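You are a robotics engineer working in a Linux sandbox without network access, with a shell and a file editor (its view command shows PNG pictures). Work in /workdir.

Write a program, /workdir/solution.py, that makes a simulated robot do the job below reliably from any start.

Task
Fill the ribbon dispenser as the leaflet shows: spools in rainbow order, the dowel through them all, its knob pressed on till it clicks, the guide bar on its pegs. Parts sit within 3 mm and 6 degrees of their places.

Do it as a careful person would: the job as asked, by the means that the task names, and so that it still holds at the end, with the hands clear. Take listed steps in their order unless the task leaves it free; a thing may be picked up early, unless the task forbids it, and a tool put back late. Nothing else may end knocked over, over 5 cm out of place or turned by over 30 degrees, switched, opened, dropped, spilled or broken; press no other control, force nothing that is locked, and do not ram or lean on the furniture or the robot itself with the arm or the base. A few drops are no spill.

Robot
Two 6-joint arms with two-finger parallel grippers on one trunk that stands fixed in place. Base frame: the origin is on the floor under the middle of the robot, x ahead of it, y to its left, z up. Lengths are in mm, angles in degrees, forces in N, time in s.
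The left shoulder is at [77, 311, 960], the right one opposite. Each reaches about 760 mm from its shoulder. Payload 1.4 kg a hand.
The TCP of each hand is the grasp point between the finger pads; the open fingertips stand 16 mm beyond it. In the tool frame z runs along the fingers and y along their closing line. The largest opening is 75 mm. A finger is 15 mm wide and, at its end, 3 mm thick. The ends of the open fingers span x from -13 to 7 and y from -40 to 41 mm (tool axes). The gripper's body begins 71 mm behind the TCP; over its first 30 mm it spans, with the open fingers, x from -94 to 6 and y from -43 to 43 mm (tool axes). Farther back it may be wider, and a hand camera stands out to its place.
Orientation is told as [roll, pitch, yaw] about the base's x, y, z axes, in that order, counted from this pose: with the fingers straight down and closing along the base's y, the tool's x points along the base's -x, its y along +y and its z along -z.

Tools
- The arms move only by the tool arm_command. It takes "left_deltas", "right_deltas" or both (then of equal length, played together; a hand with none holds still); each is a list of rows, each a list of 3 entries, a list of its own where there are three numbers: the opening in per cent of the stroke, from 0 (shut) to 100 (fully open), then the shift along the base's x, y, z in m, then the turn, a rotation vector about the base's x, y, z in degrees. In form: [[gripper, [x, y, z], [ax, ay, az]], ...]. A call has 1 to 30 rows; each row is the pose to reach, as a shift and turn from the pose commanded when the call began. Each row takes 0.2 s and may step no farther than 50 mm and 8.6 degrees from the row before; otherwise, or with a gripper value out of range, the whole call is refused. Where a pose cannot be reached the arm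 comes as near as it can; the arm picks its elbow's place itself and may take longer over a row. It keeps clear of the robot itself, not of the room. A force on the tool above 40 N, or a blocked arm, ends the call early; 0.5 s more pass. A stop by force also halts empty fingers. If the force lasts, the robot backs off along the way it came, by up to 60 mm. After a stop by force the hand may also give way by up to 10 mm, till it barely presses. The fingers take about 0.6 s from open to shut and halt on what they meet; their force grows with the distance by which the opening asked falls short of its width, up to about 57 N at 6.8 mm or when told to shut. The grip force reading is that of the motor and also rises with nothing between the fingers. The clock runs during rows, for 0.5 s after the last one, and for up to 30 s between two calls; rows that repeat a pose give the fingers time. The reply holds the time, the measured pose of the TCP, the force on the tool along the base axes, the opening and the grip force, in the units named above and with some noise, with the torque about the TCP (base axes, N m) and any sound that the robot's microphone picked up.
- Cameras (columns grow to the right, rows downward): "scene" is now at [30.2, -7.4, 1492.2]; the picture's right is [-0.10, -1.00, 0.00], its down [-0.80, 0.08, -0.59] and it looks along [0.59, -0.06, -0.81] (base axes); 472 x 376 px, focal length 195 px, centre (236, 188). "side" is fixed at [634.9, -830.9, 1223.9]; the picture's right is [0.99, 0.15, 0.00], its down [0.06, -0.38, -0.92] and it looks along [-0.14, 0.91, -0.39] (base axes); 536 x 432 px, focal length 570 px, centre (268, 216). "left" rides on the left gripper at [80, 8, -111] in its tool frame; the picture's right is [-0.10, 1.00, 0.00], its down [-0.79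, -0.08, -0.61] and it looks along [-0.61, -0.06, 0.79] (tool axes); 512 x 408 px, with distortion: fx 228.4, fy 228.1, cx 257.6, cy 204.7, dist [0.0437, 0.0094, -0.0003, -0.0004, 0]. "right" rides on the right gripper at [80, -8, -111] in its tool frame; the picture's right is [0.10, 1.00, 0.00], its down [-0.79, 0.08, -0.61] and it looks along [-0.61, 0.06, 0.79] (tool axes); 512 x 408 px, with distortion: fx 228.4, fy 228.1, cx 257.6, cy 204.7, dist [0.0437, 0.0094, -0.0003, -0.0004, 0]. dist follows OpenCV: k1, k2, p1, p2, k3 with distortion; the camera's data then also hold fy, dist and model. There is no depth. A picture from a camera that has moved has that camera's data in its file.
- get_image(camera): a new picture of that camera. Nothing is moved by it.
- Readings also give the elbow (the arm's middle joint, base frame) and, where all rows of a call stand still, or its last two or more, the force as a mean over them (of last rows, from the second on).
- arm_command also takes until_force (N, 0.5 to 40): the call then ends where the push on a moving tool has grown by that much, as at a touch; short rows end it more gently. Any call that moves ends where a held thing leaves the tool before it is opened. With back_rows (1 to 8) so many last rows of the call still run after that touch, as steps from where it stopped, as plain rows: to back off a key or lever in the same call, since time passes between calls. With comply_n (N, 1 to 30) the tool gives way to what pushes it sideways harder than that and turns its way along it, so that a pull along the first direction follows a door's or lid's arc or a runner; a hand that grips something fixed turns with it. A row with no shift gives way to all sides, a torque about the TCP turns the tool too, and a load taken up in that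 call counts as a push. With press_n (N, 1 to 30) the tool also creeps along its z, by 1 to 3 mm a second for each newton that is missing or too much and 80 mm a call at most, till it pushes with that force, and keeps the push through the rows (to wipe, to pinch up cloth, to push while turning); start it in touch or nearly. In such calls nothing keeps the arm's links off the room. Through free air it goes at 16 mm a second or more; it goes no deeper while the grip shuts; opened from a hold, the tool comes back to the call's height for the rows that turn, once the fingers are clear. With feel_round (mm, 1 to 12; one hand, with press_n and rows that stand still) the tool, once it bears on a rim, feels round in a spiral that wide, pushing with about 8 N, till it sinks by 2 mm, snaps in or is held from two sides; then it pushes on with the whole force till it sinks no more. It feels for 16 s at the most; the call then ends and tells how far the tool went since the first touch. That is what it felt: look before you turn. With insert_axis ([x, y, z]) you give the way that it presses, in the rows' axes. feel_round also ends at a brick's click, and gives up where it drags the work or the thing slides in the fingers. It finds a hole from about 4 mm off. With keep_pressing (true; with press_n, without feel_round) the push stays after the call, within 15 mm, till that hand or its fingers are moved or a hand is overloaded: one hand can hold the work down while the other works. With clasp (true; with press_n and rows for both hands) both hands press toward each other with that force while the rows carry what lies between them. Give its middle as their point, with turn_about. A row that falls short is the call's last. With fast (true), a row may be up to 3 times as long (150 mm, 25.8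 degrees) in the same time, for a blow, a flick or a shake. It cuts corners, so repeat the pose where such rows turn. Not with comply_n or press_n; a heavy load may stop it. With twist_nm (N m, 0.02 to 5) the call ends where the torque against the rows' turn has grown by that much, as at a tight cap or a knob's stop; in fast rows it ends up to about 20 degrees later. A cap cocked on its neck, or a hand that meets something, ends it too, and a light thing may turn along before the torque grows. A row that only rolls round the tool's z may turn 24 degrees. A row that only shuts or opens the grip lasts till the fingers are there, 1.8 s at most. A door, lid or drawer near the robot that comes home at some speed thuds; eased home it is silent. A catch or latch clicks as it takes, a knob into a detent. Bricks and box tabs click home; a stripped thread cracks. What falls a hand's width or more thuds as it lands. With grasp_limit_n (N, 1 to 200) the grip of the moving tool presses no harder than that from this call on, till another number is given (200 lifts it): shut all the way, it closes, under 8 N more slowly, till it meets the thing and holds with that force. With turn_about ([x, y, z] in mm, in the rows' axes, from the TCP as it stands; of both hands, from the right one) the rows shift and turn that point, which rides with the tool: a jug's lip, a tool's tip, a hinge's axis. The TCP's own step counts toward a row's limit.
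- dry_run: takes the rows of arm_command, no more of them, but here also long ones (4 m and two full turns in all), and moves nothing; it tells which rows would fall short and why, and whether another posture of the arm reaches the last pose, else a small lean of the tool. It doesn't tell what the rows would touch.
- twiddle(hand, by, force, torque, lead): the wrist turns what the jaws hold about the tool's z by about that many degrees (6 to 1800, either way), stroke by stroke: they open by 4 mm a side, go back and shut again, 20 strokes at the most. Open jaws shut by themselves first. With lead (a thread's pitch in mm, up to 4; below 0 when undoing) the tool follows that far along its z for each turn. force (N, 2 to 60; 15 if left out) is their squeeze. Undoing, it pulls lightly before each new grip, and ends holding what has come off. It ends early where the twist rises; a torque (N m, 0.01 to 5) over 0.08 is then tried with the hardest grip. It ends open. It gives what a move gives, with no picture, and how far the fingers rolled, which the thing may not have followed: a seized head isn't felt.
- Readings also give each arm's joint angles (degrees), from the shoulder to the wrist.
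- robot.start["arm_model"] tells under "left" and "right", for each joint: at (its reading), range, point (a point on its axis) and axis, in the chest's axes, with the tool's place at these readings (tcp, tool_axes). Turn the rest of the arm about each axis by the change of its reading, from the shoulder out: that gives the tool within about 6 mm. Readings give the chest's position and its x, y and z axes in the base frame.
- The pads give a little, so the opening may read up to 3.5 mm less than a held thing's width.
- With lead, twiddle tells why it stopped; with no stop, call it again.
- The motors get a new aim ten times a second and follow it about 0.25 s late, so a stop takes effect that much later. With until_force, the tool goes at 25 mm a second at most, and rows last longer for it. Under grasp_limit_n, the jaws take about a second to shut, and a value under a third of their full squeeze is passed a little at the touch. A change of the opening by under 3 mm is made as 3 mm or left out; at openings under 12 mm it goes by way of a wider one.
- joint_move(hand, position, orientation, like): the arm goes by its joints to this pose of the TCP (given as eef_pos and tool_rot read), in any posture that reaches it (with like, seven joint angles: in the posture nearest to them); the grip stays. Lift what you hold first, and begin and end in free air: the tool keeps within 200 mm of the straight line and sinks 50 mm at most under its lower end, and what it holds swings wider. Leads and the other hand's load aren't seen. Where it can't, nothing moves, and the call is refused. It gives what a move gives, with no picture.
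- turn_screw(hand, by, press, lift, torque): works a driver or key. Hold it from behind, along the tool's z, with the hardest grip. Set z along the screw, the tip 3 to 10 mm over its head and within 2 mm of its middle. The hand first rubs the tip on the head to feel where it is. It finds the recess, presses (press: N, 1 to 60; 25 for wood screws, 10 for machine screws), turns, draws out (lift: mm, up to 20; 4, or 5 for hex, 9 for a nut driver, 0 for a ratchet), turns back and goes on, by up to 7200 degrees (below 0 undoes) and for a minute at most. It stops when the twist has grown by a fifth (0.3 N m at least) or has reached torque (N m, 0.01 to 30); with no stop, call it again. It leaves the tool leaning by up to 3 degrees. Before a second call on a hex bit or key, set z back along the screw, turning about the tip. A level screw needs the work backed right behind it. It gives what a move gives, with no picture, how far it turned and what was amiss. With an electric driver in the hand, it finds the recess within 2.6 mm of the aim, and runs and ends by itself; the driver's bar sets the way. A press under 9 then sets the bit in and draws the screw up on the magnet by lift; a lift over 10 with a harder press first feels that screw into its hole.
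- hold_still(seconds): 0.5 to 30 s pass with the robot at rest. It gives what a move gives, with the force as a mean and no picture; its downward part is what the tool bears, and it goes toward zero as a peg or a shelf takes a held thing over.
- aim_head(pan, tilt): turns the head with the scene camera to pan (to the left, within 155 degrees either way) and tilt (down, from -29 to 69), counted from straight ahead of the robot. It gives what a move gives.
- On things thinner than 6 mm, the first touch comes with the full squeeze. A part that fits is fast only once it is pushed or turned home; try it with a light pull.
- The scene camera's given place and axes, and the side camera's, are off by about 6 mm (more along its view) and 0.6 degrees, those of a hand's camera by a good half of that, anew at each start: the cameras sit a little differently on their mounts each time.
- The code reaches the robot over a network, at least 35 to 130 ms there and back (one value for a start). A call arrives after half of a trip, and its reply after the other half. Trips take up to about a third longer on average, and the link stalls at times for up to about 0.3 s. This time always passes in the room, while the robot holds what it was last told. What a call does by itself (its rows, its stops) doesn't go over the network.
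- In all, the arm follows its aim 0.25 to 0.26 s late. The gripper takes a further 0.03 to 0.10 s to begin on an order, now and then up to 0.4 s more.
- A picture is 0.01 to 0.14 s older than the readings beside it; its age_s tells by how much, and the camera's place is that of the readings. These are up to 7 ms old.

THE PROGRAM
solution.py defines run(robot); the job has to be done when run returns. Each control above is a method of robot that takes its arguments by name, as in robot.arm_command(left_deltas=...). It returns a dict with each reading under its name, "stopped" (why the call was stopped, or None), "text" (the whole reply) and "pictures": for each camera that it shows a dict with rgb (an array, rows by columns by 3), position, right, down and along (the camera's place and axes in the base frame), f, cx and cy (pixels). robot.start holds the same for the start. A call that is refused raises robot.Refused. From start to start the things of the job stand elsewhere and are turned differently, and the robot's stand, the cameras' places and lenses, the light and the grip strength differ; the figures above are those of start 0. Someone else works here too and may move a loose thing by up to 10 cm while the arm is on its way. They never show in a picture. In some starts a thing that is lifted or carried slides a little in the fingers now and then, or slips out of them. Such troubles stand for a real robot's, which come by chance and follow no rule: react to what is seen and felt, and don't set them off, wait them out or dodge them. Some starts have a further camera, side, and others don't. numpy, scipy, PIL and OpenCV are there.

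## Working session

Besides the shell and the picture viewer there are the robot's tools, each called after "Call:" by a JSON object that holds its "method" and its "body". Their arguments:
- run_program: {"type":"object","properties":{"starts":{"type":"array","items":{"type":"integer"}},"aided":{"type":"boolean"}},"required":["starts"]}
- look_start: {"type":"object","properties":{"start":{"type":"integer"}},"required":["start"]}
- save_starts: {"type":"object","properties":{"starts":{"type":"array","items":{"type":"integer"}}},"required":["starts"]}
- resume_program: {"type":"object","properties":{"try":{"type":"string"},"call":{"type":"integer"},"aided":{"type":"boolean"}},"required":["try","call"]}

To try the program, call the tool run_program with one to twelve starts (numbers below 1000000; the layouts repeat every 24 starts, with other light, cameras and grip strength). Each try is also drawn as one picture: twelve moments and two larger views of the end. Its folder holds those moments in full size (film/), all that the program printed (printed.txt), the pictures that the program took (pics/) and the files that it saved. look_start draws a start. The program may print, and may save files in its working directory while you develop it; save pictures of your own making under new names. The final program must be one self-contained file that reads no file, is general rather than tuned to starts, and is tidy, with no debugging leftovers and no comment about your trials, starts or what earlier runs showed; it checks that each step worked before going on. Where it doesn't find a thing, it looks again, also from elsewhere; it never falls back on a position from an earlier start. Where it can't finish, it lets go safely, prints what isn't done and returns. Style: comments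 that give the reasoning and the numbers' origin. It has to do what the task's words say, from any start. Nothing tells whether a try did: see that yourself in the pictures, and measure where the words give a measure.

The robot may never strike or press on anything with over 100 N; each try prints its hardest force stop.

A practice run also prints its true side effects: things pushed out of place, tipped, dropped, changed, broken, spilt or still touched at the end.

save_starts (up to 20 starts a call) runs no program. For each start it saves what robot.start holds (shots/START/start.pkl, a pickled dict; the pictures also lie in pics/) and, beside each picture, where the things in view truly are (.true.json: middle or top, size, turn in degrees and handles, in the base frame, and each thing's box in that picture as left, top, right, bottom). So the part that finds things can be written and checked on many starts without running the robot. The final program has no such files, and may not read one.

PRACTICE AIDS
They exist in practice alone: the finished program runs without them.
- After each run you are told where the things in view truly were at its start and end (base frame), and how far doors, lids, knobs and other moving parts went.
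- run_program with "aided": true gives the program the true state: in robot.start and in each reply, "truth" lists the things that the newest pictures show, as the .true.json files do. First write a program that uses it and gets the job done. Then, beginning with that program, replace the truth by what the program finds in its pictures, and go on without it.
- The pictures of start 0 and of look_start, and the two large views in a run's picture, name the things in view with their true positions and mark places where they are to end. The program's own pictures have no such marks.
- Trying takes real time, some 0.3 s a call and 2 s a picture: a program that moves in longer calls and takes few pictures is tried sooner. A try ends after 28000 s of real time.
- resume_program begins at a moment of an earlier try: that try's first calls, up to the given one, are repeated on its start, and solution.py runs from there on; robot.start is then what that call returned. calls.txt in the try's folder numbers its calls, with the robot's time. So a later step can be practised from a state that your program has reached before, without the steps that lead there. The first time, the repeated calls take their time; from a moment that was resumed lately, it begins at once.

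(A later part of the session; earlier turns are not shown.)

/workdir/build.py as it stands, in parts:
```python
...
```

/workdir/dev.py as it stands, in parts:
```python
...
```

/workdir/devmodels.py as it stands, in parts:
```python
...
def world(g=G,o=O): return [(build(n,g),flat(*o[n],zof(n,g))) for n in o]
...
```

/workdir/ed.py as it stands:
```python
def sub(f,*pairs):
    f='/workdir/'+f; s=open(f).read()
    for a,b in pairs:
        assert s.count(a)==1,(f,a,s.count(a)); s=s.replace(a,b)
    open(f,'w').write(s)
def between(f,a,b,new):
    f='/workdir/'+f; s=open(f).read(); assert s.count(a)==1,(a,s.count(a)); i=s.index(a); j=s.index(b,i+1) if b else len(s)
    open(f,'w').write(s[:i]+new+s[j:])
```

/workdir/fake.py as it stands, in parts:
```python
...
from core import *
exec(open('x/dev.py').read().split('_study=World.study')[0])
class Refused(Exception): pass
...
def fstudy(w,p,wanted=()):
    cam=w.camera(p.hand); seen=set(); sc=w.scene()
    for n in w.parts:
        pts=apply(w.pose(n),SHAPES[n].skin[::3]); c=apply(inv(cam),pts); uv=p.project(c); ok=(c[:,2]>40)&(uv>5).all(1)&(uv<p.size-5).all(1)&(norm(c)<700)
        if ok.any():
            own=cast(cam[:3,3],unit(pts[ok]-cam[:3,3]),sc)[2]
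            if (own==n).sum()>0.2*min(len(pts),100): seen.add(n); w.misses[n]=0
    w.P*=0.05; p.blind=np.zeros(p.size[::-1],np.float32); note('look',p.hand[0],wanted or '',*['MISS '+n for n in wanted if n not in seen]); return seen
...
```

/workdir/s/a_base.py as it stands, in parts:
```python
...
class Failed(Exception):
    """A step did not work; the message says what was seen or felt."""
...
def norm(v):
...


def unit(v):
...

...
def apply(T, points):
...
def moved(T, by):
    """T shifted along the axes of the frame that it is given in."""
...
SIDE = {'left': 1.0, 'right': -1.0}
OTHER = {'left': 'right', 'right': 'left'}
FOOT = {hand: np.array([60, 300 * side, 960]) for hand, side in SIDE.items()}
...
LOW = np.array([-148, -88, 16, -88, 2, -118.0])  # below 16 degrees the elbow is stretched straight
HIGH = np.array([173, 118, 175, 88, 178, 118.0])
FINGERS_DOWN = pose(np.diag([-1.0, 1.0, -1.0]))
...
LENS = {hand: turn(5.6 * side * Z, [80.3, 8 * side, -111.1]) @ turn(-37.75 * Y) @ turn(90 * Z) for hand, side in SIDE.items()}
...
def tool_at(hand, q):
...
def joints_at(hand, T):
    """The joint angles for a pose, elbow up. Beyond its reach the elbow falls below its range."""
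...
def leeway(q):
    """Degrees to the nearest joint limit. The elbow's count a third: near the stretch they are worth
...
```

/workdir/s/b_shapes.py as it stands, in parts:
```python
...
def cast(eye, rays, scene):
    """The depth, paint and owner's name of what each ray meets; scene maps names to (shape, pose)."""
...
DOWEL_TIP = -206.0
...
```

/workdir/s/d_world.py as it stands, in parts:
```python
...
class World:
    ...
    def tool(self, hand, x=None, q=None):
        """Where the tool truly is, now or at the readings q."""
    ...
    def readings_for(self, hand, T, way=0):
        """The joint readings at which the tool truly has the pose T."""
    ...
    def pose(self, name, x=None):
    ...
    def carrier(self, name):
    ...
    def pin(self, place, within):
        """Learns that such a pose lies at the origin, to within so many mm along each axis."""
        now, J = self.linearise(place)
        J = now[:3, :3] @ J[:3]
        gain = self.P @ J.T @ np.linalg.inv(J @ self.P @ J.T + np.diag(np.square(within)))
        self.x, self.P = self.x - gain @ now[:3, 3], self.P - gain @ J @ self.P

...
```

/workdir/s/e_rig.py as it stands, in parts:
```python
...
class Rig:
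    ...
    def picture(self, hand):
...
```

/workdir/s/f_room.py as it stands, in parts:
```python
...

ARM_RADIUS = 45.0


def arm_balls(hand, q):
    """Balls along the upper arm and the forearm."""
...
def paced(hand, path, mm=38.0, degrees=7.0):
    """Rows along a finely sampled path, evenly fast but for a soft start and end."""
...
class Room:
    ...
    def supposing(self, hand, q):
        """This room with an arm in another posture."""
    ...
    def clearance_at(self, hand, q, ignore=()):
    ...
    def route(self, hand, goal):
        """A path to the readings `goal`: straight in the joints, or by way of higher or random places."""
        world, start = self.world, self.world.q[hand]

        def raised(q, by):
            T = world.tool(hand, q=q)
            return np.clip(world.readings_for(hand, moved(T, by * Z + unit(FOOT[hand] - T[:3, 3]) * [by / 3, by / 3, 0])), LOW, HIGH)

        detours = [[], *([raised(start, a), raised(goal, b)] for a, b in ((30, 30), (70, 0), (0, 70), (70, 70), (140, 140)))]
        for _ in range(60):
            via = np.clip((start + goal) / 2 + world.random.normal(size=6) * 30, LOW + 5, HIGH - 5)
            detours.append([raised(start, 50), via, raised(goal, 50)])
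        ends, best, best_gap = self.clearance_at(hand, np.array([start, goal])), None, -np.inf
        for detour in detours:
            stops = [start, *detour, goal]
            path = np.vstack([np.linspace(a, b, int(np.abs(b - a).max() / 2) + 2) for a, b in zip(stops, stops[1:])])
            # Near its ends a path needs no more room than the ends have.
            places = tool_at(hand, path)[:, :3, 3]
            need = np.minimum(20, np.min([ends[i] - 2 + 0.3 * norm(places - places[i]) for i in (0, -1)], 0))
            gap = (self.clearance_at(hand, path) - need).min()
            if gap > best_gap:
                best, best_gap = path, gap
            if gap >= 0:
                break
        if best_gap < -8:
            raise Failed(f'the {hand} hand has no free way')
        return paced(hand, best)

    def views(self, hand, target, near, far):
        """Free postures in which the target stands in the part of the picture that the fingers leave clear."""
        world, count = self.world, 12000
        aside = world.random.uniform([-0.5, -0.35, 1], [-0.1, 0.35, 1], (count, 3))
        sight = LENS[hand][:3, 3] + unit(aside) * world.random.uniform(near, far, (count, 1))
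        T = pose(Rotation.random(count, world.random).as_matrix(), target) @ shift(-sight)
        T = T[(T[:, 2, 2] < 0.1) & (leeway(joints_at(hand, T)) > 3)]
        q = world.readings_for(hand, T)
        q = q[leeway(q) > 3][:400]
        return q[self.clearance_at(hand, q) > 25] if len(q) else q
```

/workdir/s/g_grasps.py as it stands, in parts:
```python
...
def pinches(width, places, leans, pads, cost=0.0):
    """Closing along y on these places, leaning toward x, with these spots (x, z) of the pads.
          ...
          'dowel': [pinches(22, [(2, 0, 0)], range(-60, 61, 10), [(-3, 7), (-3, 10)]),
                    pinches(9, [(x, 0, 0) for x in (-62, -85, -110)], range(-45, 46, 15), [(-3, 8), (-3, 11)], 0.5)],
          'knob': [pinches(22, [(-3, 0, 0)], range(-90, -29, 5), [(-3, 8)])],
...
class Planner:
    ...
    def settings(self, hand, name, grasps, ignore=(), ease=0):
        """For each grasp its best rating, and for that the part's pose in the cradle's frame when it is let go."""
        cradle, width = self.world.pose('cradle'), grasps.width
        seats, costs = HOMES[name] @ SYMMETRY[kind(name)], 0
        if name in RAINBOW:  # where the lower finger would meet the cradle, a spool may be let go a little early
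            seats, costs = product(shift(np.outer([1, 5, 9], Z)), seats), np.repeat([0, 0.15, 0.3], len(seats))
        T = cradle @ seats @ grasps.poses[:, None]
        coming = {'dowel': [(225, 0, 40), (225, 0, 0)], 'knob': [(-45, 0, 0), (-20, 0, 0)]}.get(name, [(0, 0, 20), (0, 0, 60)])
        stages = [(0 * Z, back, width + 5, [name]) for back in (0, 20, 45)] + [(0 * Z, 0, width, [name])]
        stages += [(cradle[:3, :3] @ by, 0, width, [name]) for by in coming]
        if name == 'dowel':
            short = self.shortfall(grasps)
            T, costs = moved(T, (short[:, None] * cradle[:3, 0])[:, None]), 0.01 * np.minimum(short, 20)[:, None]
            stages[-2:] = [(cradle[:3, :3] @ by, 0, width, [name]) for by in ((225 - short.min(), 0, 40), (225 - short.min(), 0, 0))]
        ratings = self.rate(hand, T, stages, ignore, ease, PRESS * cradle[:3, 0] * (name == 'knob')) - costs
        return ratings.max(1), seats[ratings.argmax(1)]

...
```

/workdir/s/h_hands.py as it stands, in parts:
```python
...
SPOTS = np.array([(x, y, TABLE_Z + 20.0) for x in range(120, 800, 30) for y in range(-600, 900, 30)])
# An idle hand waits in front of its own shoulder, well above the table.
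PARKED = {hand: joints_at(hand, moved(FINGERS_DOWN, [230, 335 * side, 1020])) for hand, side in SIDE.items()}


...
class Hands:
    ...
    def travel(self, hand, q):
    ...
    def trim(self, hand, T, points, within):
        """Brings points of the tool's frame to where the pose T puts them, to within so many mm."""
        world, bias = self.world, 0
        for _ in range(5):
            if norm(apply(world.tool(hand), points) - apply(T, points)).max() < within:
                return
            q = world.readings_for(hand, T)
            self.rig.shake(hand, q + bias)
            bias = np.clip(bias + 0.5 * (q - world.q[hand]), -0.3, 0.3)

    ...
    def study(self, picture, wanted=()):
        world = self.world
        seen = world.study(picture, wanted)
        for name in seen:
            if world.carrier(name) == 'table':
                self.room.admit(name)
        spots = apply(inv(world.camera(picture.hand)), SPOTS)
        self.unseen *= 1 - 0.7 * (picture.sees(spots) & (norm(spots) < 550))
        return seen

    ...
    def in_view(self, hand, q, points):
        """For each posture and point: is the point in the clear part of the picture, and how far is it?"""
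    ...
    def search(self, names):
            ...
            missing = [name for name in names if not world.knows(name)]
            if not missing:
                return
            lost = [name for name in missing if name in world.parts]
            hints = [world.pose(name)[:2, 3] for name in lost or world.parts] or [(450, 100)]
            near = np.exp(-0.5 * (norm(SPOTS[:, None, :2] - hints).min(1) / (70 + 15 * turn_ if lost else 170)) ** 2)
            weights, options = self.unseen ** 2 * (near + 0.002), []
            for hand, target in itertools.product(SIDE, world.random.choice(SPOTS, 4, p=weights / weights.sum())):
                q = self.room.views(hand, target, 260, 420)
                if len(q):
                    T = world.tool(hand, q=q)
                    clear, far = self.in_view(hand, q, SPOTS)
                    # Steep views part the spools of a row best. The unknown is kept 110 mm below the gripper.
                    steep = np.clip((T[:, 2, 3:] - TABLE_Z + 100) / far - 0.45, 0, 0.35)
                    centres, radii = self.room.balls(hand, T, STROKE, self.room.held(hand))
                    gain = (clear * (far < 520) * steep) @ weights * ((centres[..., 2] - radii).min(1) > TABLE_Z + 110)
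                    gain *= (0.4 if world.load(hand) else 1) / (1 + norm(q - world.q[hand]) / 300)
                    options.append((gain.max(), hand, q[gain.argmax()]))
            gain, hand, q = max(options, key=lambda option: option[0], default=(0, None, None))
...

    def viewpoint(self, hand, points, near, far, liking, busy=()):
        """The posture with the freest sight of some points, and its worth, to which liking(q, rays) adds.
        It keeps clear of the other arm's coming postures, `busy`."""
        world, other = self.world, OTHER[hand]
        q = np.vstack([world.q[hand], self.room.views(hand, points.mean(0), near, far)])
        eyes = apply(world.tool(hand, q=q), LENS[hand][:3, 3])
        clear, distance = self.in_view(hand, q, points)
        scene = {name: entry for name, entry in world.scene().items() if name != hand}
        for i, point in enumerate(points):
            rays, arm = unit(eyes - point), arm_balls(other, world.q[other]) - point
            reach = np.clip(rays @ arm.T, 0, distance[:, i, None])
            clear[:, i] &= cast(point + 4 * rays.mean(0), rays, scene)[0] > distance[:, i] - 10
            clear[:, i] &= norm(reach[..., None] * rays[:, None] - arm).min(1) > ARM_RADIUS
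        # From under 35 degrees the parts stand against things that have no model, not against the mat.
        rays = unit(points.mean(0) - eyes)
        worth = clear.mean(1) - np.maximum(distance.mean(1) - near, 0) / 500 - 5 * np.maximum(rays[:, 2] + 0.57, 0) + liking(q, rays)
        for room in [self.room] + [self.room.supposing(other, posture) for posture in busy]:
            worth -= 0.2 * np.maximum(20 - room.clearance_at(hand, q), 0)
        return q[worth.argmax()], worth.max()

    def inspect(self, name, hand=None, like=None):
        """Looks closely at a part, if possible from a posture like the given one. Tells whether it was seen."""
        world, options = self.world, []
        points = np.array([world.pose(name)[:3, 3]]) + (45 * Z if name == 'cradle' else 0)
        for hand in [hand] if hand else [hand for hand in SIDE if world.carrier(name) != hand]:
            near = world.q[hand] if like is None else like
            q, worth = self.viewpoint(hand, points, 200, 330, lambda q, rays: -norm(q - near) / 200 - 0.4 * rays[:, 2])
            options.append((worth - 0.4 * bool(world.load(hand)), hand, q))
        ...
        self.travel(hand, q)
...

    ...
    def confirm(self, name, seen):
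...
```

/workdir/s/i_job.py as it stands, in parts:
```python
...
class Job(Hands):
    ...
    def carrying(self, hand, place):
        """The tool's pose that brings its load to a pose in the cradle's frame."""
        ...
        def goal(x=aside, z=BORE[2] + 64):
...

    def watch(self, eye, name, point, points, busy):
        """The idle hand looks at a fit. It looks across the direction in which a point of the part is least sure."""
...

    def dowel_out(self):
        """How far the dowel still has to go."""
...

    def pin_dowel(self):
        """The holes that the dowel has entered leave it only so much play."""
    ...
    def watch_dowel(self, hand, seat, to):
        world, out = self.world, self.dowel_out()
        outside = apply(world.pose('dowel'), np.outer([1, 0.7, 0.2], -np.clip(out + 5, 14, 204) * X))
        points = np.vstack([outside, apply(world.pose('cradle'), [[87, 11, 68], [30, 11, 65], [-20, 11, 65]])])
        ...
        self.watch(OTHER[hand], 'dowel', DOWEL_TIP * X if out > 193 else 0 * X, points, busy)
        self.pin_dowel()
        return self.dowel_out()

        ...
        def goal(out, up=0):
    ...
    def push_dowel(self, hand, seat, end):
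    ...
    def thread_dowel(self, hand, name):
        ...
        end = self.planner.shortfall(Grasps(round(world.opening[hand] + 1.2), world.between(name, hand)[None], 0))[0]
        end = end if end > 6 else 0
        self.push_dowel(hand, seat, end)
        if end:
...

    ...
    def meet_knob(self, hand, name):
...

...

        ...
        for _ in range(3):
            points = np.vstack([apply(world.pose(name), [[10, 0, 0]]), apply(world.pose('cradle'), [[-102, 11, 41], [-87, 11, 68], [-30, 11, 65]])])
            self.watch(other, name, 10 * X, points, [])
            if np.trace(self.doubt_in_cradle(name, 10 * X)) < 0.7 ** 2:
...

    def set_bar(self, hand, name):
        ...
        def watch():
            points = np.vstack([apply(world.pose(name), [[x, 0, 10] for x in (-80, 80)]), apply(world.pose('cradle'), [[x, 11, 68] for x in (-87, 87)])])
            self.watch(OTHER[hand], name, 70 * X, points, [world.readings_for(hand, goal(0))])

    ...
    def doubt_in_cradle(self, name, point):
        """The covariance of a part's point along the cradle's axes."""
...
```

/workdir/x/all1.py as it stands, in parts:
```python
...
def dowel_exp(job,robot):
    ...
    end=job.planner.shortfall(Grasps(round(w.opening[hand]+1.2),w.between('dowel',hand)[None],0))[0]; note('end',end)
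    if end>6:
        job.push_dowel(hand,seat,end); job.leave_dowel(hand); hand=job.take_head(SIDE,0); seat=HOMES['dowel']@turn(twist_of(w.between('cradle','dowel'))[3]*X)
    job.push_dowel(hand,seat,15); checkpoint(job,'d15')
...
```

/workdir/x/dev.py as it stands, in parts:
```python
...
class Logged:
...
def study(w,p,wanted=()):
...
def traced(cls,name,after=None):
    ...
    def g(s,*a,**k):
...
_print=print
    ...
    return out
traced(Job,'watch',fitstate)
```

View /workdir/pics/g.png

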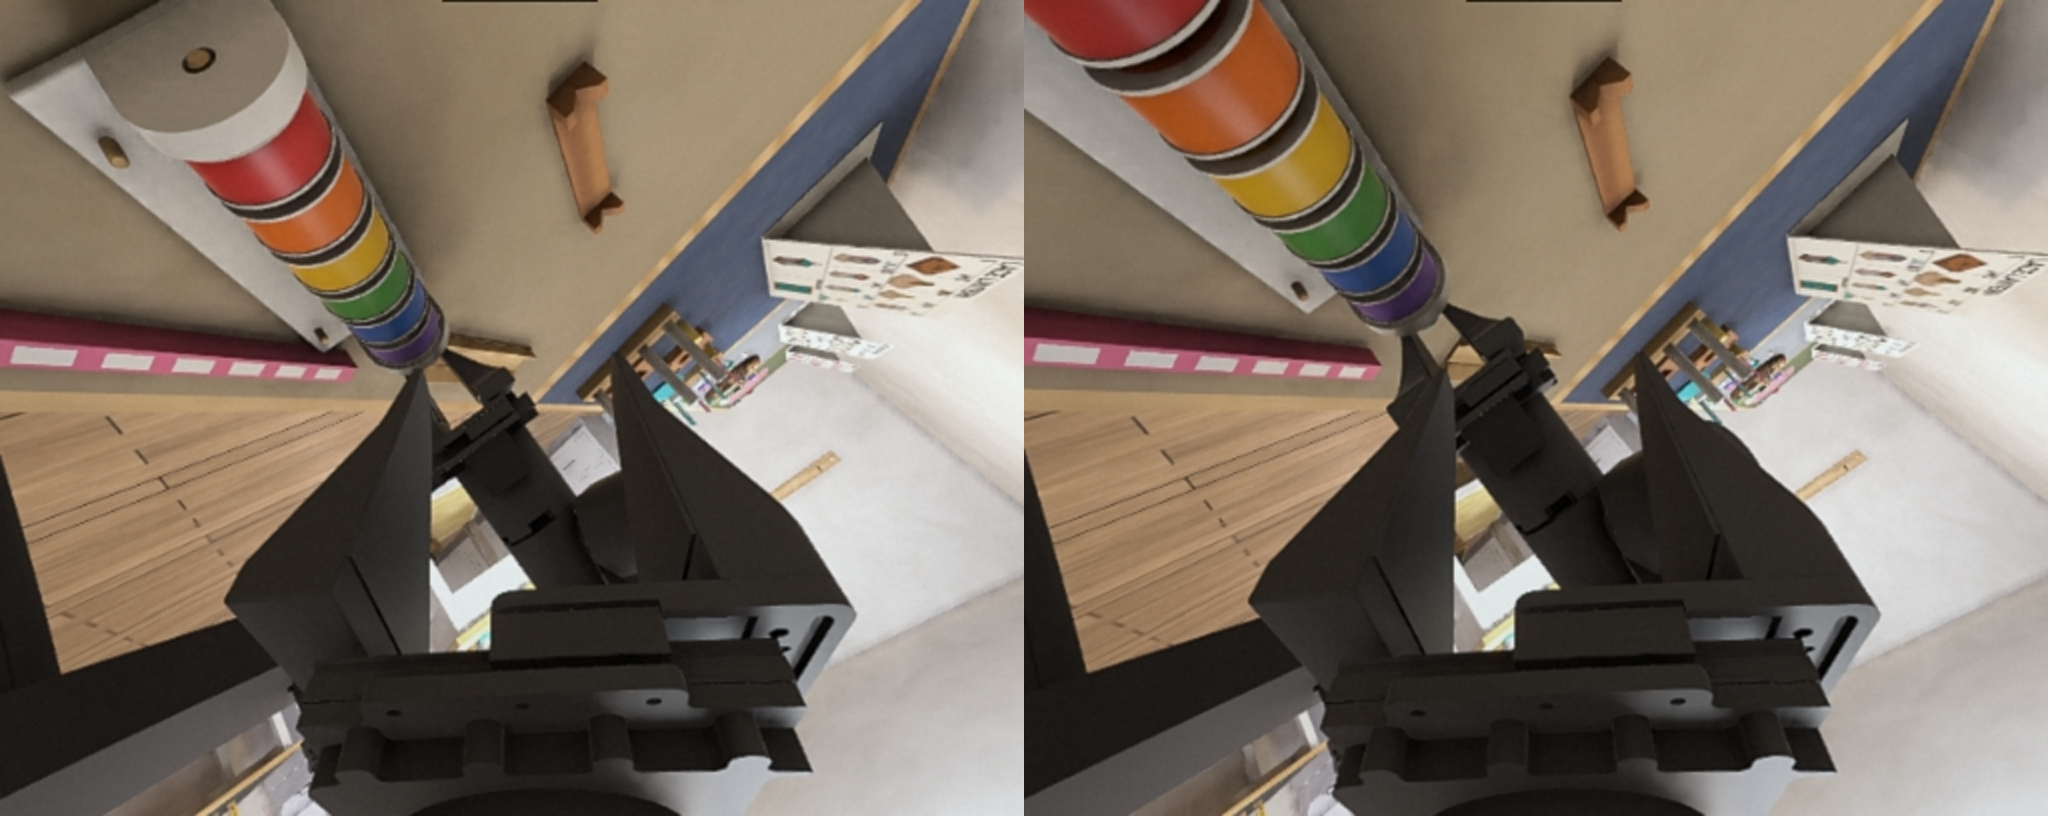

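```bash
cd /workdir && python3 - <<'E'
import cv2,glob,numpy as np
f=sorted(glob.glob('/workdir/runs/012_start0/pics/*left.png'))
ims=[]
for x,c in zip(f[-9:-5],[(100,30)]*4):
    im=cv2.imread(x)[0:70,40:160]; ims.append(cv2.resize(im,None,fx=6,fy=6,interpolation=cv2.INTER_CUBIC))
cv2.imwrite('/workdir/pics/g.png',np.vstack([np.hstack(ims[:2]),np.hstack(ims[2:])]))
E
ls runs/012_start0 runs/012_start0/film
```

```text
runs/012_start0:
calls.txt
cp_end.pkl
film
film.png
log.txt
looks.pkl
pics
printed.txt
solution.py

runs/012_start0/film:
00_350s.png
01_373s.png
02_393s.png
03_393s.png
04_416s.png
05_438s.png
06_463s.png
07_489s.png
08_516s.png
09_516s.png
10_543s.png
11_546s.png
```

View /workdir/pics/g.png

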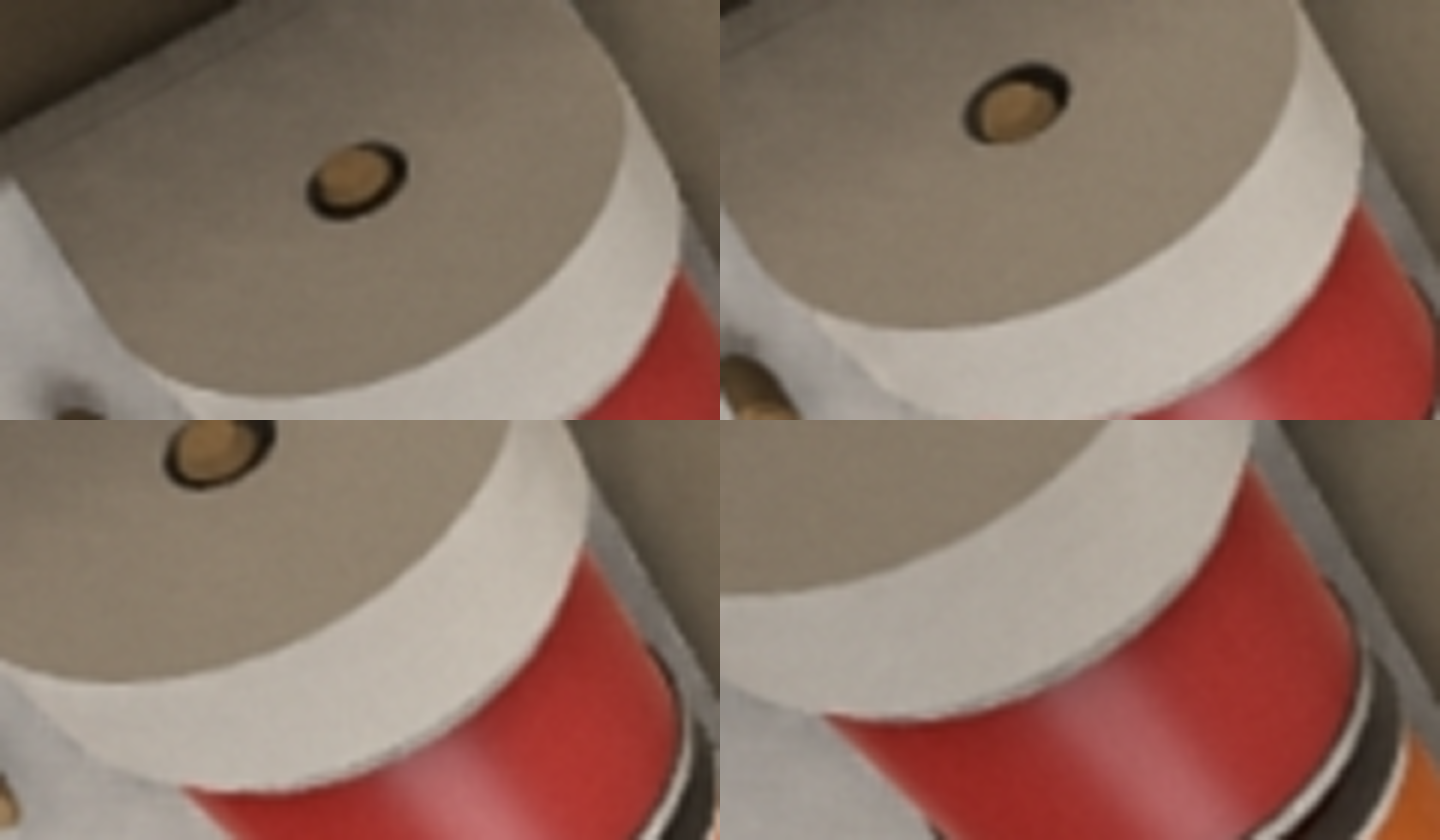

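```bash
cd /workdir && python3 - <<'E'
from ed import *
sub('s/g_grasps.py',("0.01 * np.minimum(short, 20)[:, None]","0.5 * (short > 0)[:, None]"),
("pinches(9, [(x, 0, 0) for x in (-62, -85, -110)], range(-45, 46, 15), [(-3, 8), (-3, 11)], 0.5)","pinches(9, [(x, 0, 0) for x in (-62, -85, -110)], range(-45, 46, 15), [(-3, 8), (-3, 11)], 0.2)"))
sub('s/i_job.py',("end = end if end > 6 else 0","end = max(end, 26) if end > 2 else 0"))
sub('x/all1.py',("    if end>6:\n        job.push_dowel(hand,seat,end)","    if end>2:\n        job.push_dowel(hand,seat,max(end,26))"))
sub('fake.py',("0.2*min(len(pts),100)","0.08*min(len(pts),100)"))
E
export OMP_NUM_THREADS=1; (python3 fake.py 0,1 x/all1.py > /tmp/a.txt 2>&1 & python3 fake.py 3,5 x/all1.py > /tmp/b.txt 2>&1; wait); cat /tmp/a.txt /tmp/b.txt | grep -v True; grep -h "seat_for\| end " /tmp/fake[0135].txt | grep -v "red\|orange\|yellow\|green\|blue\|purple"
```

```text
<string>:2: RuntimeWarning: invalid value encountered in sqrt
--- layout 0
far shoulder calls 3 drag 0.0
far shoulder calls 4 drag 0.7
far shoulder calls 3 drag 0.5
far shoulder calls 3 drag 0.6
dowel (np.float64(0.7000626259254185), np.float64(0.00011459665254114654))
knob out 6.979127700849261 0
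pressed 12 None 6.979127700840422
knob (np.float64(7.036357392348478), np.float64(0.004552517789362188))
bar up 4.0
bar (np.float64(1.000000000000341), np.float64(0.00011459665254114654))
sim 523s real 78s calls 250
--- layout 1
far shoulder calls 3 drag 0.0
far shoulder calls 3 drag 0.7
far shoulder calls 4 drag 0.5
far shoulder calls 3 drag 0.6
dowel (np.float64(0.7000849035289061), np.float64(0.00011459665254114654))
knob out 6.9844788729903655 0
pressed 12 None 6.984478872984425
knob (np.float64(7.036791730808428), np.float64(0.005314247932677374))
bar up 4.0
bar (np.float64(0.9999999999998863), np.float64(0.00011459665254114654))
sim 542s real 72s calls 259
<string>:2: RuntimeWarning: invalid value encountered in sqrt
--- layout 3
far shoulder calls 3 drag 0.0
far shoulder calls 3 drag 0.7
far shoulder calls 6 drag 0.5
far shoulder calls 3 drag 0.6
dowel (np.float64(0.7001160793424466), np.float64(0.00011459665254114654))
knob out 6.996117799006186 0
pressed 12 None 6.996117799006129
knob (np.float64(7.036877108634972), np.float64(0.0054841127238313145))
bar_exp FAILED the cradle was not seen where it was expected
sim 544s real 76s calls 252
--- layout 5
dowel_exp FAILED the cradle was not seen where it was expected
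sim 232s real 46s calls 125
117   222s seat_for dowel held [-1.3  0.  11. ] axis [-0.87 -0.   -0.5 ] seat [102.  11.  37.]
128   244s end 0.0
176   381s seat_for knob held [-0.9  0.  10.1] axis [0.71 0.   0.71] seat [-102.   11.   37.]
233   489s seat_for bar held [-2.7  0.  12. ] axis [-1.   -0.    0.09] seat [  0. -35.  18.]
114   218s seat_for dowel held [-5.   0.   7.3] axis [ 0.98  0.   -0.17] seat [102.  11.  37.]
127   243s end 15.870924040343688
186   401s seat_for knob held [-0.9 -0.  10.1] axis [ 0.71 -0.    0.71] seat [-102.   11.   37.]
243   510s seat_for bar held [-2.7 -0.  12. ] axis [-1.   -0.    0.09] seat [  0. -35.  18.]
110   204s seat_for dowel held [-5.   0.   9.7] axis [0.98 0.   0.17] seat [102.  11.  37.]
123   231s end 25.768870167359758
190   420s seat_for knob held [-0.9 -0.  10.1] axis [0.71 0.   0.71] seat [-102.   11.   37.]
250   540s seat_for bar held [-2.7  0.  12. ] axis [-1.   -0.    0.09] seat [  0. -35.  18.]
112   208s seat_for dowel held [-5.  0.  7.] axis [1. 0. 0.] seat [102.  11.  37.]
```

```bash
cd /workdir && python3 - <<'E'
from ed import *
sub('s/d_world.py',("self.x, self.P = self.x - gain @ now[:3, 3], self.P - gain @ J @ self.P","kept = np.eye(len(self.x)) - gain @ J\n        self.x, self.P = self.x - gain @ now[:3, 3], kept @ self.P @ kept.T + gain * np.square(within) @ gain.T"))
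sub('x/dev.py',("traced(Job,'watch',fitstate)","traced(Job,'watch',fitstate)\ntraced(Job,'viewpoint',lambda s,r,hand,pts,*a,**k: [hand[0],'worth %.2f'%r[1],'moves %.0f'%norm(r[0]-s.world.q[hand]),'eye',(apply(s.world.tool(hand,q=r[0]),LENS[hand][:3,3])-pts.mean(0))@s.world.pose('cradle')[:3,:3] if 'cradle' in s.world.parts else ''])"))
E
export OMP_NUM_THREADS=1; (python3 fake.py 5 x/all1.py > /tmp/a.txt 2>&1 & python3 fake.py 3 x/all1.py > /tmp/b.txt 2>&1; wait);  grep -h "viewpoint\|MISS\|PRINT" /tmp/fake[53].txt
```

```text
 17    32s PRINT red True [0. 0.]
 36    71s PRINT orange True [0. 0.]
 52    98s PRINT yellow True [0. 0.]
 68   125s PRINT green True [0. 0.]
 84   153s PRINT blue True [0. 0.]
103   191s PRINT purple True [0. 0.]
113   209s viewpoint l worth 0.67 moves 126 eye [ -86.58 -100.16  103.42]
117   218s viewpoint l worth 0.75 moves 0 eye [ -74.58 -100.16  118.42]
120   223s viewpoint l worth 0.36 moves 166 eye [-179.06  -24.87  177.92]
125   244s viewpoint l worth 0.61 moves 0 eye [-177.04  -24.87  177.92]
127   248s viewpoint l worth -0.06 moves 0 eye [-167.33  -24.87  177.92]
129   252s viewpoint l worth -0.16 moves 199 eye [ -67.8  -103.83  290.09]
133   262s look l ('cradle', 'dowel') MISS dowel
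134   265s viewpoint l worth -0.22 moves 0 eye [ -58.81 -103.83  290.09]
135   266s look l ('cradle', 'dowel') MISS dowel
149   294s viewpoint l worth 0.34 moves 119 eye [  25.5  -251.27  208.48]
153   312s viewpoint l worth 0.60 moves 0 eye [  29.1  -251.27  208.48]
154   314s PRINT far shoulder calls 3 drag 0.0
155   316s viewpoint l worth 0.20 moves 83 eye [  8.01 -89.14 230.5 ]
159   334s viewpoint l worth 0.29 moves 0 eye [ 11.1  -89.19 230.47]
160   335s look l ('cradle', 'dowel') MISS dowel
160   335s PRINT far shoulder calls 3 drag 0.7
161   338s viewpoint l worth 0.45 moves 0 eye [  6.39 -88.92 230.43]
164   352s viewpoint l worth 0.45 moves 184 eye [  15.01 -229.58  161.17]
168   365s PRINT far shoulder calls 6 drag 0.5
169   368s viewpoint l worth 0.36 moves 186 eye [-31.3  -48.41 227.75]
175   393s viewpoint l worth 0.64 moves 0 eye [-27.95 -48.24 227.77]
176   394s PRINT far shoulder calls 3 drag 0.6
177   396s viewpoint l worth 0.48 moves 0 eye [-26.38 -47.89 227.83]
181   402s PRINT dowel (np.float64(0.7001160793425909), np.float64(0.00011459665254114654))
195   432s viewpoint r worth 0.68 moves 164 eye [ 31.51 -51.82 173.89]
216   474s PRINT knob out 6.996117798953037 0
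231   501s PRINT pressed 12 None 6.996117798953179
241   521s PRINT knob (np.float64(7.0368771086736075), np.float64(0.0054841126573730295))
254   547s viewpoint r worth 0.31 moves 160 eye [ -23.27 -174.    150.63]
259   560s viewpoint r worth 0.03 moves 205 eye [ 223.34 -138.14  171.56]
259   560s PRINT bar_exp FAILED the right hand has no free way
 20    39s PRINT red True [0. 0.]
 39    78s PRINT orange True [0. 0.]
 55   105s PRINT yellow True [0. 0.]
 71   133s PRINT green True [0. 0.]
 87   161s PRINT blue True [0. 0.]
105   195s PRINT purple True [0. 0.]
115   212s viewpoint l worth 0.60 moves 129 eye [   6.72 -160.86  119.69]
119   221s viewpoint l worth 0.46 moves 56 eye [ -78.46 -110.05  250.65]
123   229s viewpoint l worth 0.45 moves 33 eye [-106.1   -42.23  121.22]
125   232s look l ('cradle', 'dowel') MISS cradle
125   232s PRINT dowel_exp FAILED the cradle was not seen where it was expected
```

```bash
cd /workdir && cat > /tmp/e.py <<'E'
from ed import *
between('s/h_hands.py','    def viewpoint(','    def inspect(','''    def viewpoint(self, hand, groups, near, liking, busy=()):
        """The posture with the freest sight of some groups of points, and its worth, to which liking(q, rays)
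        adds. It keeps clear of the other arm's coming postures, `busy`."""
        world, other, points = self.world, OTHER[hand], np.vstack(groups)
        rooms = [self.room] + [self.room.supposing(other, posture) for posture in busy]
        scene = {name: entry for name, entry in world.scene().items() if name != hand}

        def best_of(q, count):
            eyes = apply(world.tool(hand, q=q), LENS[hand][:3, 3])
            clear, distance = self.in_view(hand, q, points)
            for i, point in enumerate(points):
                rays, arm = unit(eyes - point), arm_balls(other, world.q[other]) - point
                reach = np.clip(rays @ arm.T, 0, distance[:, i, None])
                clear[:, i] &= cast(point + 4 * rays.mean(0), rays, scene)[0] > distance[:, i] - 10
                clear[:, i] &= norm(reach[..., None] * rays[:, None] - arm).min(1) > ARM_RADIUS
            shares = [group.mean(1) for group in np.split(clear, np.cumsum([len(group) for group in groups[:-1]], dtype=int), 1)]
            # From under 35 degrees the parts stand against things that have no model, not against the mat.
            rays = unit(points.mean(0) - eyes)
            worth = np.mean(shares, 0) + 0.5 * np.min(shares, 0) - np.abs(distance.mean(1) - near) / 500
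            worth += liking(q, rays) - 5 * np.maximum(rays[:, 2] + 0.57, 0) - 0.3 * np.maximum(3 - leeway(q), 0)
            order = np.argsort(-worth)[:80]
            q, worth = q[order], worth[order] - sum(0.1 * np.maximum(24 - room.clearance_at(hand, q[order]), 0) for room in rooms)
            order = np.argsort(-worth)[:count]
            return q[order], worth[order]

        q, worth = best_of(np.vstack([world.q[hand], self.room.views(hand, points.mean(0), near - 30, near + 170)]), 8)
        for degrees in (8, 4):
            q, worth = best_of(np.vstack([q, q.repeat(40, 0) + world.random.normal(0, degrees, (40 * len(q), 6))]), 5)
        return q[0], worth[0]

''')
sub('s/h_hands.py',("self.viewpoint(hand, points, 200, 330, lambda","self.viewpoint(hand, [points], 220, lambda"))
between('s/i_job.py','    def watch(self, eye','    def dowel_out(','''    def watch(self, eye, name, point, on_part, on_cradle, busy):
        """The idle hand looks at a fit, across the direction in which a point of the part is least sure."""
        world = self.world
        spreads, axes = np.linalg.eigh(self.doubt_in_cradle(name, point))
        axis, weight = world.pose('cradle')[:3, :3] @ axes[:, -1], np.clip(2 * np.sqrt(spreads[-1]) - 0.8, 0, 1.5)
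        groups = [apply(world.pose(name), on_part), apply(world.pose('cradle'), on_cradle)]
        for staying in (0.45, -0.5, -1):
            def liking(q, rays):
                way = norm(q - world.q[eye])
                return staying * (way < 1 + 20 * (staying < 0)) - way / 800 - weight * (rays @ axis) ** 2

            self.travel(eye, self.viewpoint(eye, groups, 190, liking, busy)[0])
            if 'cradle' in self.study(self.rig.picture(eye), ('cradle', name)):
                return
        self.confirm('cradle', False)

''')
between('s/i_job.py','        outside = apply(world.pose(\'dowel\')','        self.pin_dowel()\n        return self.dowel_out()','''        outside = np.outer([1, 0.8, 0.4], -np.clip(out + 5, 14, 204) * X) + 5 * seat[2, :3]
        busy = [world.readings_for(hand, self.carrying(hand, moved(seat, at * X))) for at in (out, to)]
        self.watch(OTHER[hand], 'dowel', DOWEL_TIP * X if out > 193 else 0 * X, outside, [[87, 11, 68], [30, 11, 65], [-20, 11, 65]], busy)
''')
sub('s/i_job.py',('''            points = np.vstack([apply(world.pose(name), [[10, 0, 0]]), apply(world.pose('cradle'), [[-102, 11, 41], [-87, 11, 68], [-30, 11, 65]])])
            self.watch(other, name, 10 * X, points, [])''','''            self.watch(other, name, 10 * X, [12 * X, 7 * X + 11 * seat[2, :3]], [[-102, 11, 41], [-87, 11, 68], [-30, 11, 65]], [])'''),
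('''            points = np.vstack([apply(world.pose(name), [[x, 0, 10] for x in (-80, 80)]), apply(world.pose('cradle'), [[x, 11, 68] for x in (-87, 87)])])
            self.watch(OTHER[hand], name, 70 * X, points, [world.readings_for(hand, goal(0))])''','''            self.watch(OTHER[hand], name, 70 * X, [[x, 0, 10] for x in (-80, -50, 50, 80)], [[x, 11, 68] for x in (-87, 0, 87)], [world.readings_for(hand, goal(0))])'''))
sub('s/f_room.py',('''        for _ in range(60):''','''        detours += [[raised(start, up), PARKED[hand], raised(goal, up)] for up in (30, 100)]
        for _ in range(100):'''),
('''            detours.append([raised(start, 50), via, raised(goal, 50)])''','''            detours.append([raised(start, world.random.uniform(0, 100)), via, raised(goal, world.random.uniform(0, 100))])'''),
('''ARM_RADIUS = 45.0
''','''ARM_RADIUS = 45.0
# An idle hand waits in front of its own shoulder, well above the table.
PARKED = {hand: joints_at(hand, moved(FINGERS_DOWN, [230, 335 * side, 1020])) for hand, side in SIDE.items()}
'''),
('''        q = world.readings_for(hand, T)
        q = q[leeway(q) > 3][:400]
        return q[self.clearance_at(hand, q) > 25] if len(q) else q''','''        q = world.readings_for(hand, T)
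        return q[leeway(q) > 3][:500]'''),
('"""Free postures in which','"""Postures in which'))
sub('s/h_hands.py',('''# An idle hand waits in front of its own shoulder, well above the table.
PARKED = {hand: joints_at(hand, moved(FINGERS_DOWN, [230, 335 * side, 1020])) for hand, side in SIDE.items()}
''',''),
('''                q = self.room.views(hand, target, 260, 420)
''','''                q = self.room.views(hand, target, 260, 420)
                q = q[self.room.clearance_at(hand, q) > 25] if len(q) else q
'''))
sub('x/dev.py',("-pts.mean(0))@","-np.vstack(pts).mean(0))@"))
E
python3 /tmp/e.py; export OMP_NUM_THREADS=1; (python3 fake.py 5,0 x/all1.py > /tmp/a.txt 2>&1 & python3 fake.py 3,1 x/all1.py > /tmp/b.txt 2>&1; wait);  grep -h "viewpoint\|MISS\|FAILED\|Error" /tmp/fake[53].txt; grep -h "FAIL\|Error\|sim\|layout" /tmp/a.txt /tmp/b.txt
```

```text
113   209s viewpoint l worth 1.35 moves 109 eye [ -74.56 -109.7   115.88]
117   218s viewpoint l worth 1.94 moves 0 eye [ -62.56 -109.7   130.88]
120   223s viewpoint l worth 0.97 moves 59 eye [-165.37  -47.08  139.2 ]
124   240s viewpoint l worth 1.50 moves 0 eye [-163.9   -47.08  139.2 ]
126   244s viewpoint l worth 0.81 moves 112 eye [ -3.95 -68.21 284.03]
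130   253s viewpoint l worth 0.74 moves 43 eye [-55.28  51.54 234.98]
133   260s viewpoint l worth 0.77 moves 0 eye [-48.75  51.54 234.98]
149   290s viewpoint l worth 1.23 moves 141 eye [ -17.33 -103.94  205.42]
154   311s viewpoint l worth 1.53 moves 0 eye [ -14.03 -103.94  205.43]
156   316s viewpoint l worth 1.26 moves 0 eye [ -17.32 -104.21  205.49]
159   330s viewpoint l worth 1.53 moves 0 eye [ -14.62 -104.1   205.46]
161   334s viewpoint l worth 1.26 moves 0 eye [ -19.21 -103.51  205.42]
164   348s viewpoint l worth 1.53 moves 0 eye [ -15.32 -103.56  205.41]
166   352s viewpoint l worth 1.59 moves 0 eye [ -17.7  -104.05  205.36]
169   367s viewpoint l worth 1.53 moves 0 eye [ -14.97 -103.96  205.38]
171   370s viewpoint l worth 1.39 moves 0 eye [ -14.   -103.76  205.43]
189   408s viewpoint r worth 1.33 moves 138 eye [  22.05 -140.11  122.13]
243   511s look l ('cradle',) MISS cradle
243   511s PRINT bar_exp FAILED the cradle was not seen where it was expected
115   212s viewpoint l worth 1.37 moves 103 eye [-114.4   -62.34  116.69]
117   217s look l ('cradle', 'dowel') MISS cradle
117   217s viewpoint l worth 1.45 moves 27 eye [-122.28  -34.68  137.  ]
121   224s viewpoint l worth 1.60 moves 0 eye [-110.28  -34.68  152.  ]
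124   229s viewpoint l worth 1.57 moves 0 eye [-105.44  -34.68  152.  ]
127   244s viewpoint l worth 1.57 moves 0 eye [-103.98  -34.68  152.  ]
129   248s viewpoint l worth 1.20 moves 0 eye [-96.91 -34.68 152.  ]
131   252s viewpoint l worth 1.24 moves 0 eye [-90.24 -34.68 152.  ]
133   256s viewpoint l worth 0.90 moves 78 eye [-16.99  56.2  261.18]
150   291s viewpoint l worth 1.15 moves 149 eye [ 13.51 -14.13 264.96]
155   310s viewpoint l worth 1.78 moves 0 eye [ 16.81 -14.13 264.96]
157   314s viewpoint l worth 1.79 moves 0 eye [ 13.54 -14.42 265.02]
160   328s viewpoint l worth 1.78 moves 0 eye [ 16.81 -14.52 264.98]
162   332s viewpoint l worth 1.79 moves 0 eye [ 13.4  -14.34 264.94]
165   346s viewpoint l worth 1.78 moves 0 eye [ 16.76 -14.19 264.93]
167   351s viewpoint l worth 1.79 moves 0 eye [ 13.54 -14.4  264.89]
170   365s viewpoint l worth 1.78 moves 0 eye [ 16.8  -14.49 264.91]
172   368s viewpoint l worth 1.78 moves 0 eye [ 18.73 -14.64 264.97]
189   402s viewpoint r worth 1.31 moves 132 eye [  20.89 -158.29  118.72]
243   501s viewpoint r worth 0.77 moves 96 eye [  92.69 -243.9   184.72]
247   510s viewpoint r worth 0.57 moves 0 eye [  92.69 -243.9   191.58]
249   514s viewpoint r worth 1.00 moves 0 eye [  92.69 -243.9   194.44]
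--- layout 5
sim 520s real 92s calls 253
--- layout 0
knob_exp FAILED the right hand has no free way
sim 411s real 80s calls 190
--- layout 3
bar_exp FAILED the cradle was not seen where it was expected
sim 511s real 84s calls 243
--- layout 1
bar_exp FAILED the cradle was not seen where it was expected
sim 523s real 96s calls 248
```

```bash
cd /workdir && tail -14 /tmp/fake0.txt | cut -c1-170; python3 - <<'E'
from ed import *
sub('s/h_hands.py',('''        seen = world.study(picture, wanted)
''','''        seen = world.study(picture, wanted)
        if sum(world.carrier(name) == 'cradle' for name in seen) > 2:  # the spools in it tell where it is
            seen.add('cradle')
            world.misses['cradle'] = 0
'''))
sub('s/f_room.py',('''        if best_gap < -8:
''','''        if best_gap < -8:
            self.last = (hand, start, goal, ends, best_gap)
'''))
E
cat > /tmp/x.py <<'E'
exec(open('x/all1.py').read())
_e=experiment
def experiment(job,robot):
    _e(job,robot)
    if hasattr(job.room,'last'):
        h,a,b,ends,g=job.room.last; _print(job.room.last); p=np.linspace(a,b,25)
        for ig in ((),(OTHER[h],)): _print(job.room.clearance_at(h,p,ig))
E
export OMP_NUM_THREADS=1; (python3 fake.py 0 /tmp/x.py > /tmp/a.txt 2>&1 & python3 fake.py 1 /tmp/x.py > /tmp/b.txt 2>&1; wait); tail -n 9 /tmp/a.txt /tmp/b.txt
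```

```text
184   401s viewpoint r worth 0.88 moves 0 eye [284.     4.64 173.93]
185   403s look r ('cradle', 'bar')
185   403s watch bar out -0.0 org [-0.  4.] tip [-0.  4.] sd [0.24 0.27 0.07] cradle [552.8  48.3]
185   403s PRINT bar up 4.0
186   405s slide l err [-0.  0.  0.] 0.0° F [0. 0. 0.]
186   405s viewpoint r worth 1.11 moves 0 eye [284.     4.64 176.79]
187   406s look r ('cradle', 'bar')
187   406s watch bar out -0.0 org [-0. -1.] tip [-0. -1.] sd [0.07 0.07 0.05] cradle [552.8  48.3]
187   406s let_go left 24
188   407s set_grip l 24 -> 24.0
189   409s slide l err [-0.  0.  0.] 0.0° F [0. 0. 0.]
190   411s look l ('bar',)
190   411s PRINT bar (np.float64(0.9999999999997726), np.float64(0.00011459665254114654))
190   411s CHECKPOINT bar
==> /tmp/a.txt <==
far shoulder calls 3 drag 0.5
far shoulder calls 3 drag 0.6
dowel (np.float64(0.7000626259263696), np.float64(0.00011459665254114654))
knob_exp FAILED the right hand has no free way
bar_exp FAILED the right hand has no free way
('right', array([ 26.36,  46.28, 136.23, -66.58,  97.62, 109.79]), array([ -9.29, -11.35, 105.65,  85.7 ,  90.  ,  -9.29]), array([19.07, 30.  ]), np.float64(-10.12103959041633))
[19.07 19.54 13.31 17.75  7.65  7.71 16.77  9.1  30.   29.23 30.   30.   30.   30.   30.   30.   30.   30.   30.   30.   30.   30.   30.   30.   30.  ]
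[19.07 19.54 13.31 20.91 22.05 23.44 24.2  24.9  30.   30.   30.   30.   30.   30.   30.   30.   30.   30.   30.   30.   30.   30.   30.   30.   30.  ]
sim 361s real 75s calls 166

==> /tmp/b.txt <==
far shoulder calls 3 drag 0.5
far shoulder calls 3 drag 0.6
dowel (np.float64(0.700084903529377), np.float64(0.00011459665254114654))
knob out 6.984478894182303 0
pressed 12 None 6.9844788941767035
knob (np.float64(7.036791732680435), np.float64(0.005314248138425046))
bar up 4.0
bar (np.float64(1.000000000000341), np.float64(0.00011459665254114654))
sim 532s real 95s calls 255
```

```bash
cd /workdir && cat > /tmp/e.py <<'E'
from ed import *
between('s/f_room.py','    def route(','    def views(','''    def route(self, hand, goal):
        """A path to the readings `goal`: straight in the joints, or by way of higher places, or of such that
        a random search finds."""
        world, start = self.world, self.world.q[hand]
        ends = self.clearance_at(hand, np.array([start, goal]))

        def raised(q, by):
            T = world.tool(hand, q=q)
            return np.clip(world.readings_for(hand, moved(T, by * Z + unit(FOOT[hand] - T[:3, 3]) * [by / 3, by / 3, 0])), LOW, HIGH)

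        def rated(first, last, via=None):
            stops = np.array([start, first, (first + last) / 2 if via is None else via, last, goal])
            path = np.vstack([np.linspace(a, b, int(np.abs(b - a).max() / 2) + 2) for a, b in zip(stops, stops[1:])])
            # A path needs 20 mm of room, but near its ends no more than they have.
            places = tool_at(hand, path)[:, :3, 3]
            need = np.minimum(20, np.min([ends[i] - 2 + 0.3 * norm(places - places[i]) for i in (0, -1)], 0))
            lack = np.maximum(need - self.clearance_at(hand, path), 0)
            return lack.max() + 0.05 * lack.sum(), lack.max(), stops, path

        best = rated(start, goal)
        lifts = [(30, 30), (70, 0), (0, 70), (70, 70), (140, 140), (30, 30), (100, 100)]
        for i in range(150):
            if best[1] <= i / 25:
                break
            if i < len(lifts):
                trial = rated(raised(start, lifts[i][0]), raised(goal, lifts[i][1]), PARKED[hand] if i > 4 else None)
            else:
                change = world.random.normal(0, world.random.choice([4, 10, 25]), (3, 6)) * (world.random.random((3, 1)) < 0.6)
                trial = rated(*np.clip(best[2][[1, 3, 2]] + change, LOW, HIGH))
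            best = min(best, trial, key=lambda rating: rating[0])
        if best[1] > 12:
            raise Failed(f'the {hand} hand has no free way')
        return paced(hand, best[3])

''')
E
python3 /tmp/e.py; export OMP_NUM_THREADS=1; (python3 fake.py 0,8 x/all1.py > /tmp/a.txt 2>&1 & python3 fake.py 3,9 x/all1.py > /tmp/b.txt 2>&1; wait);  grep -h "FAIL\|Error\|sim\|layout\|: " /tmp/a.txt /tmp/b.txt; python3 build.py x/all1.py
```

```text
--- layout 0
sim 518s real 71s calls 246
--- layout 8
knob_exp FAILED no grasp for the knob
sim 409s real 54s calls 191
<string>:2: RuntimeWarning: invalid value encountered in sqrt
--- layout 3
sim 534s real 71s calls 255
--- layout 9
sim 519s real 64s calls 251
2019 lines
```

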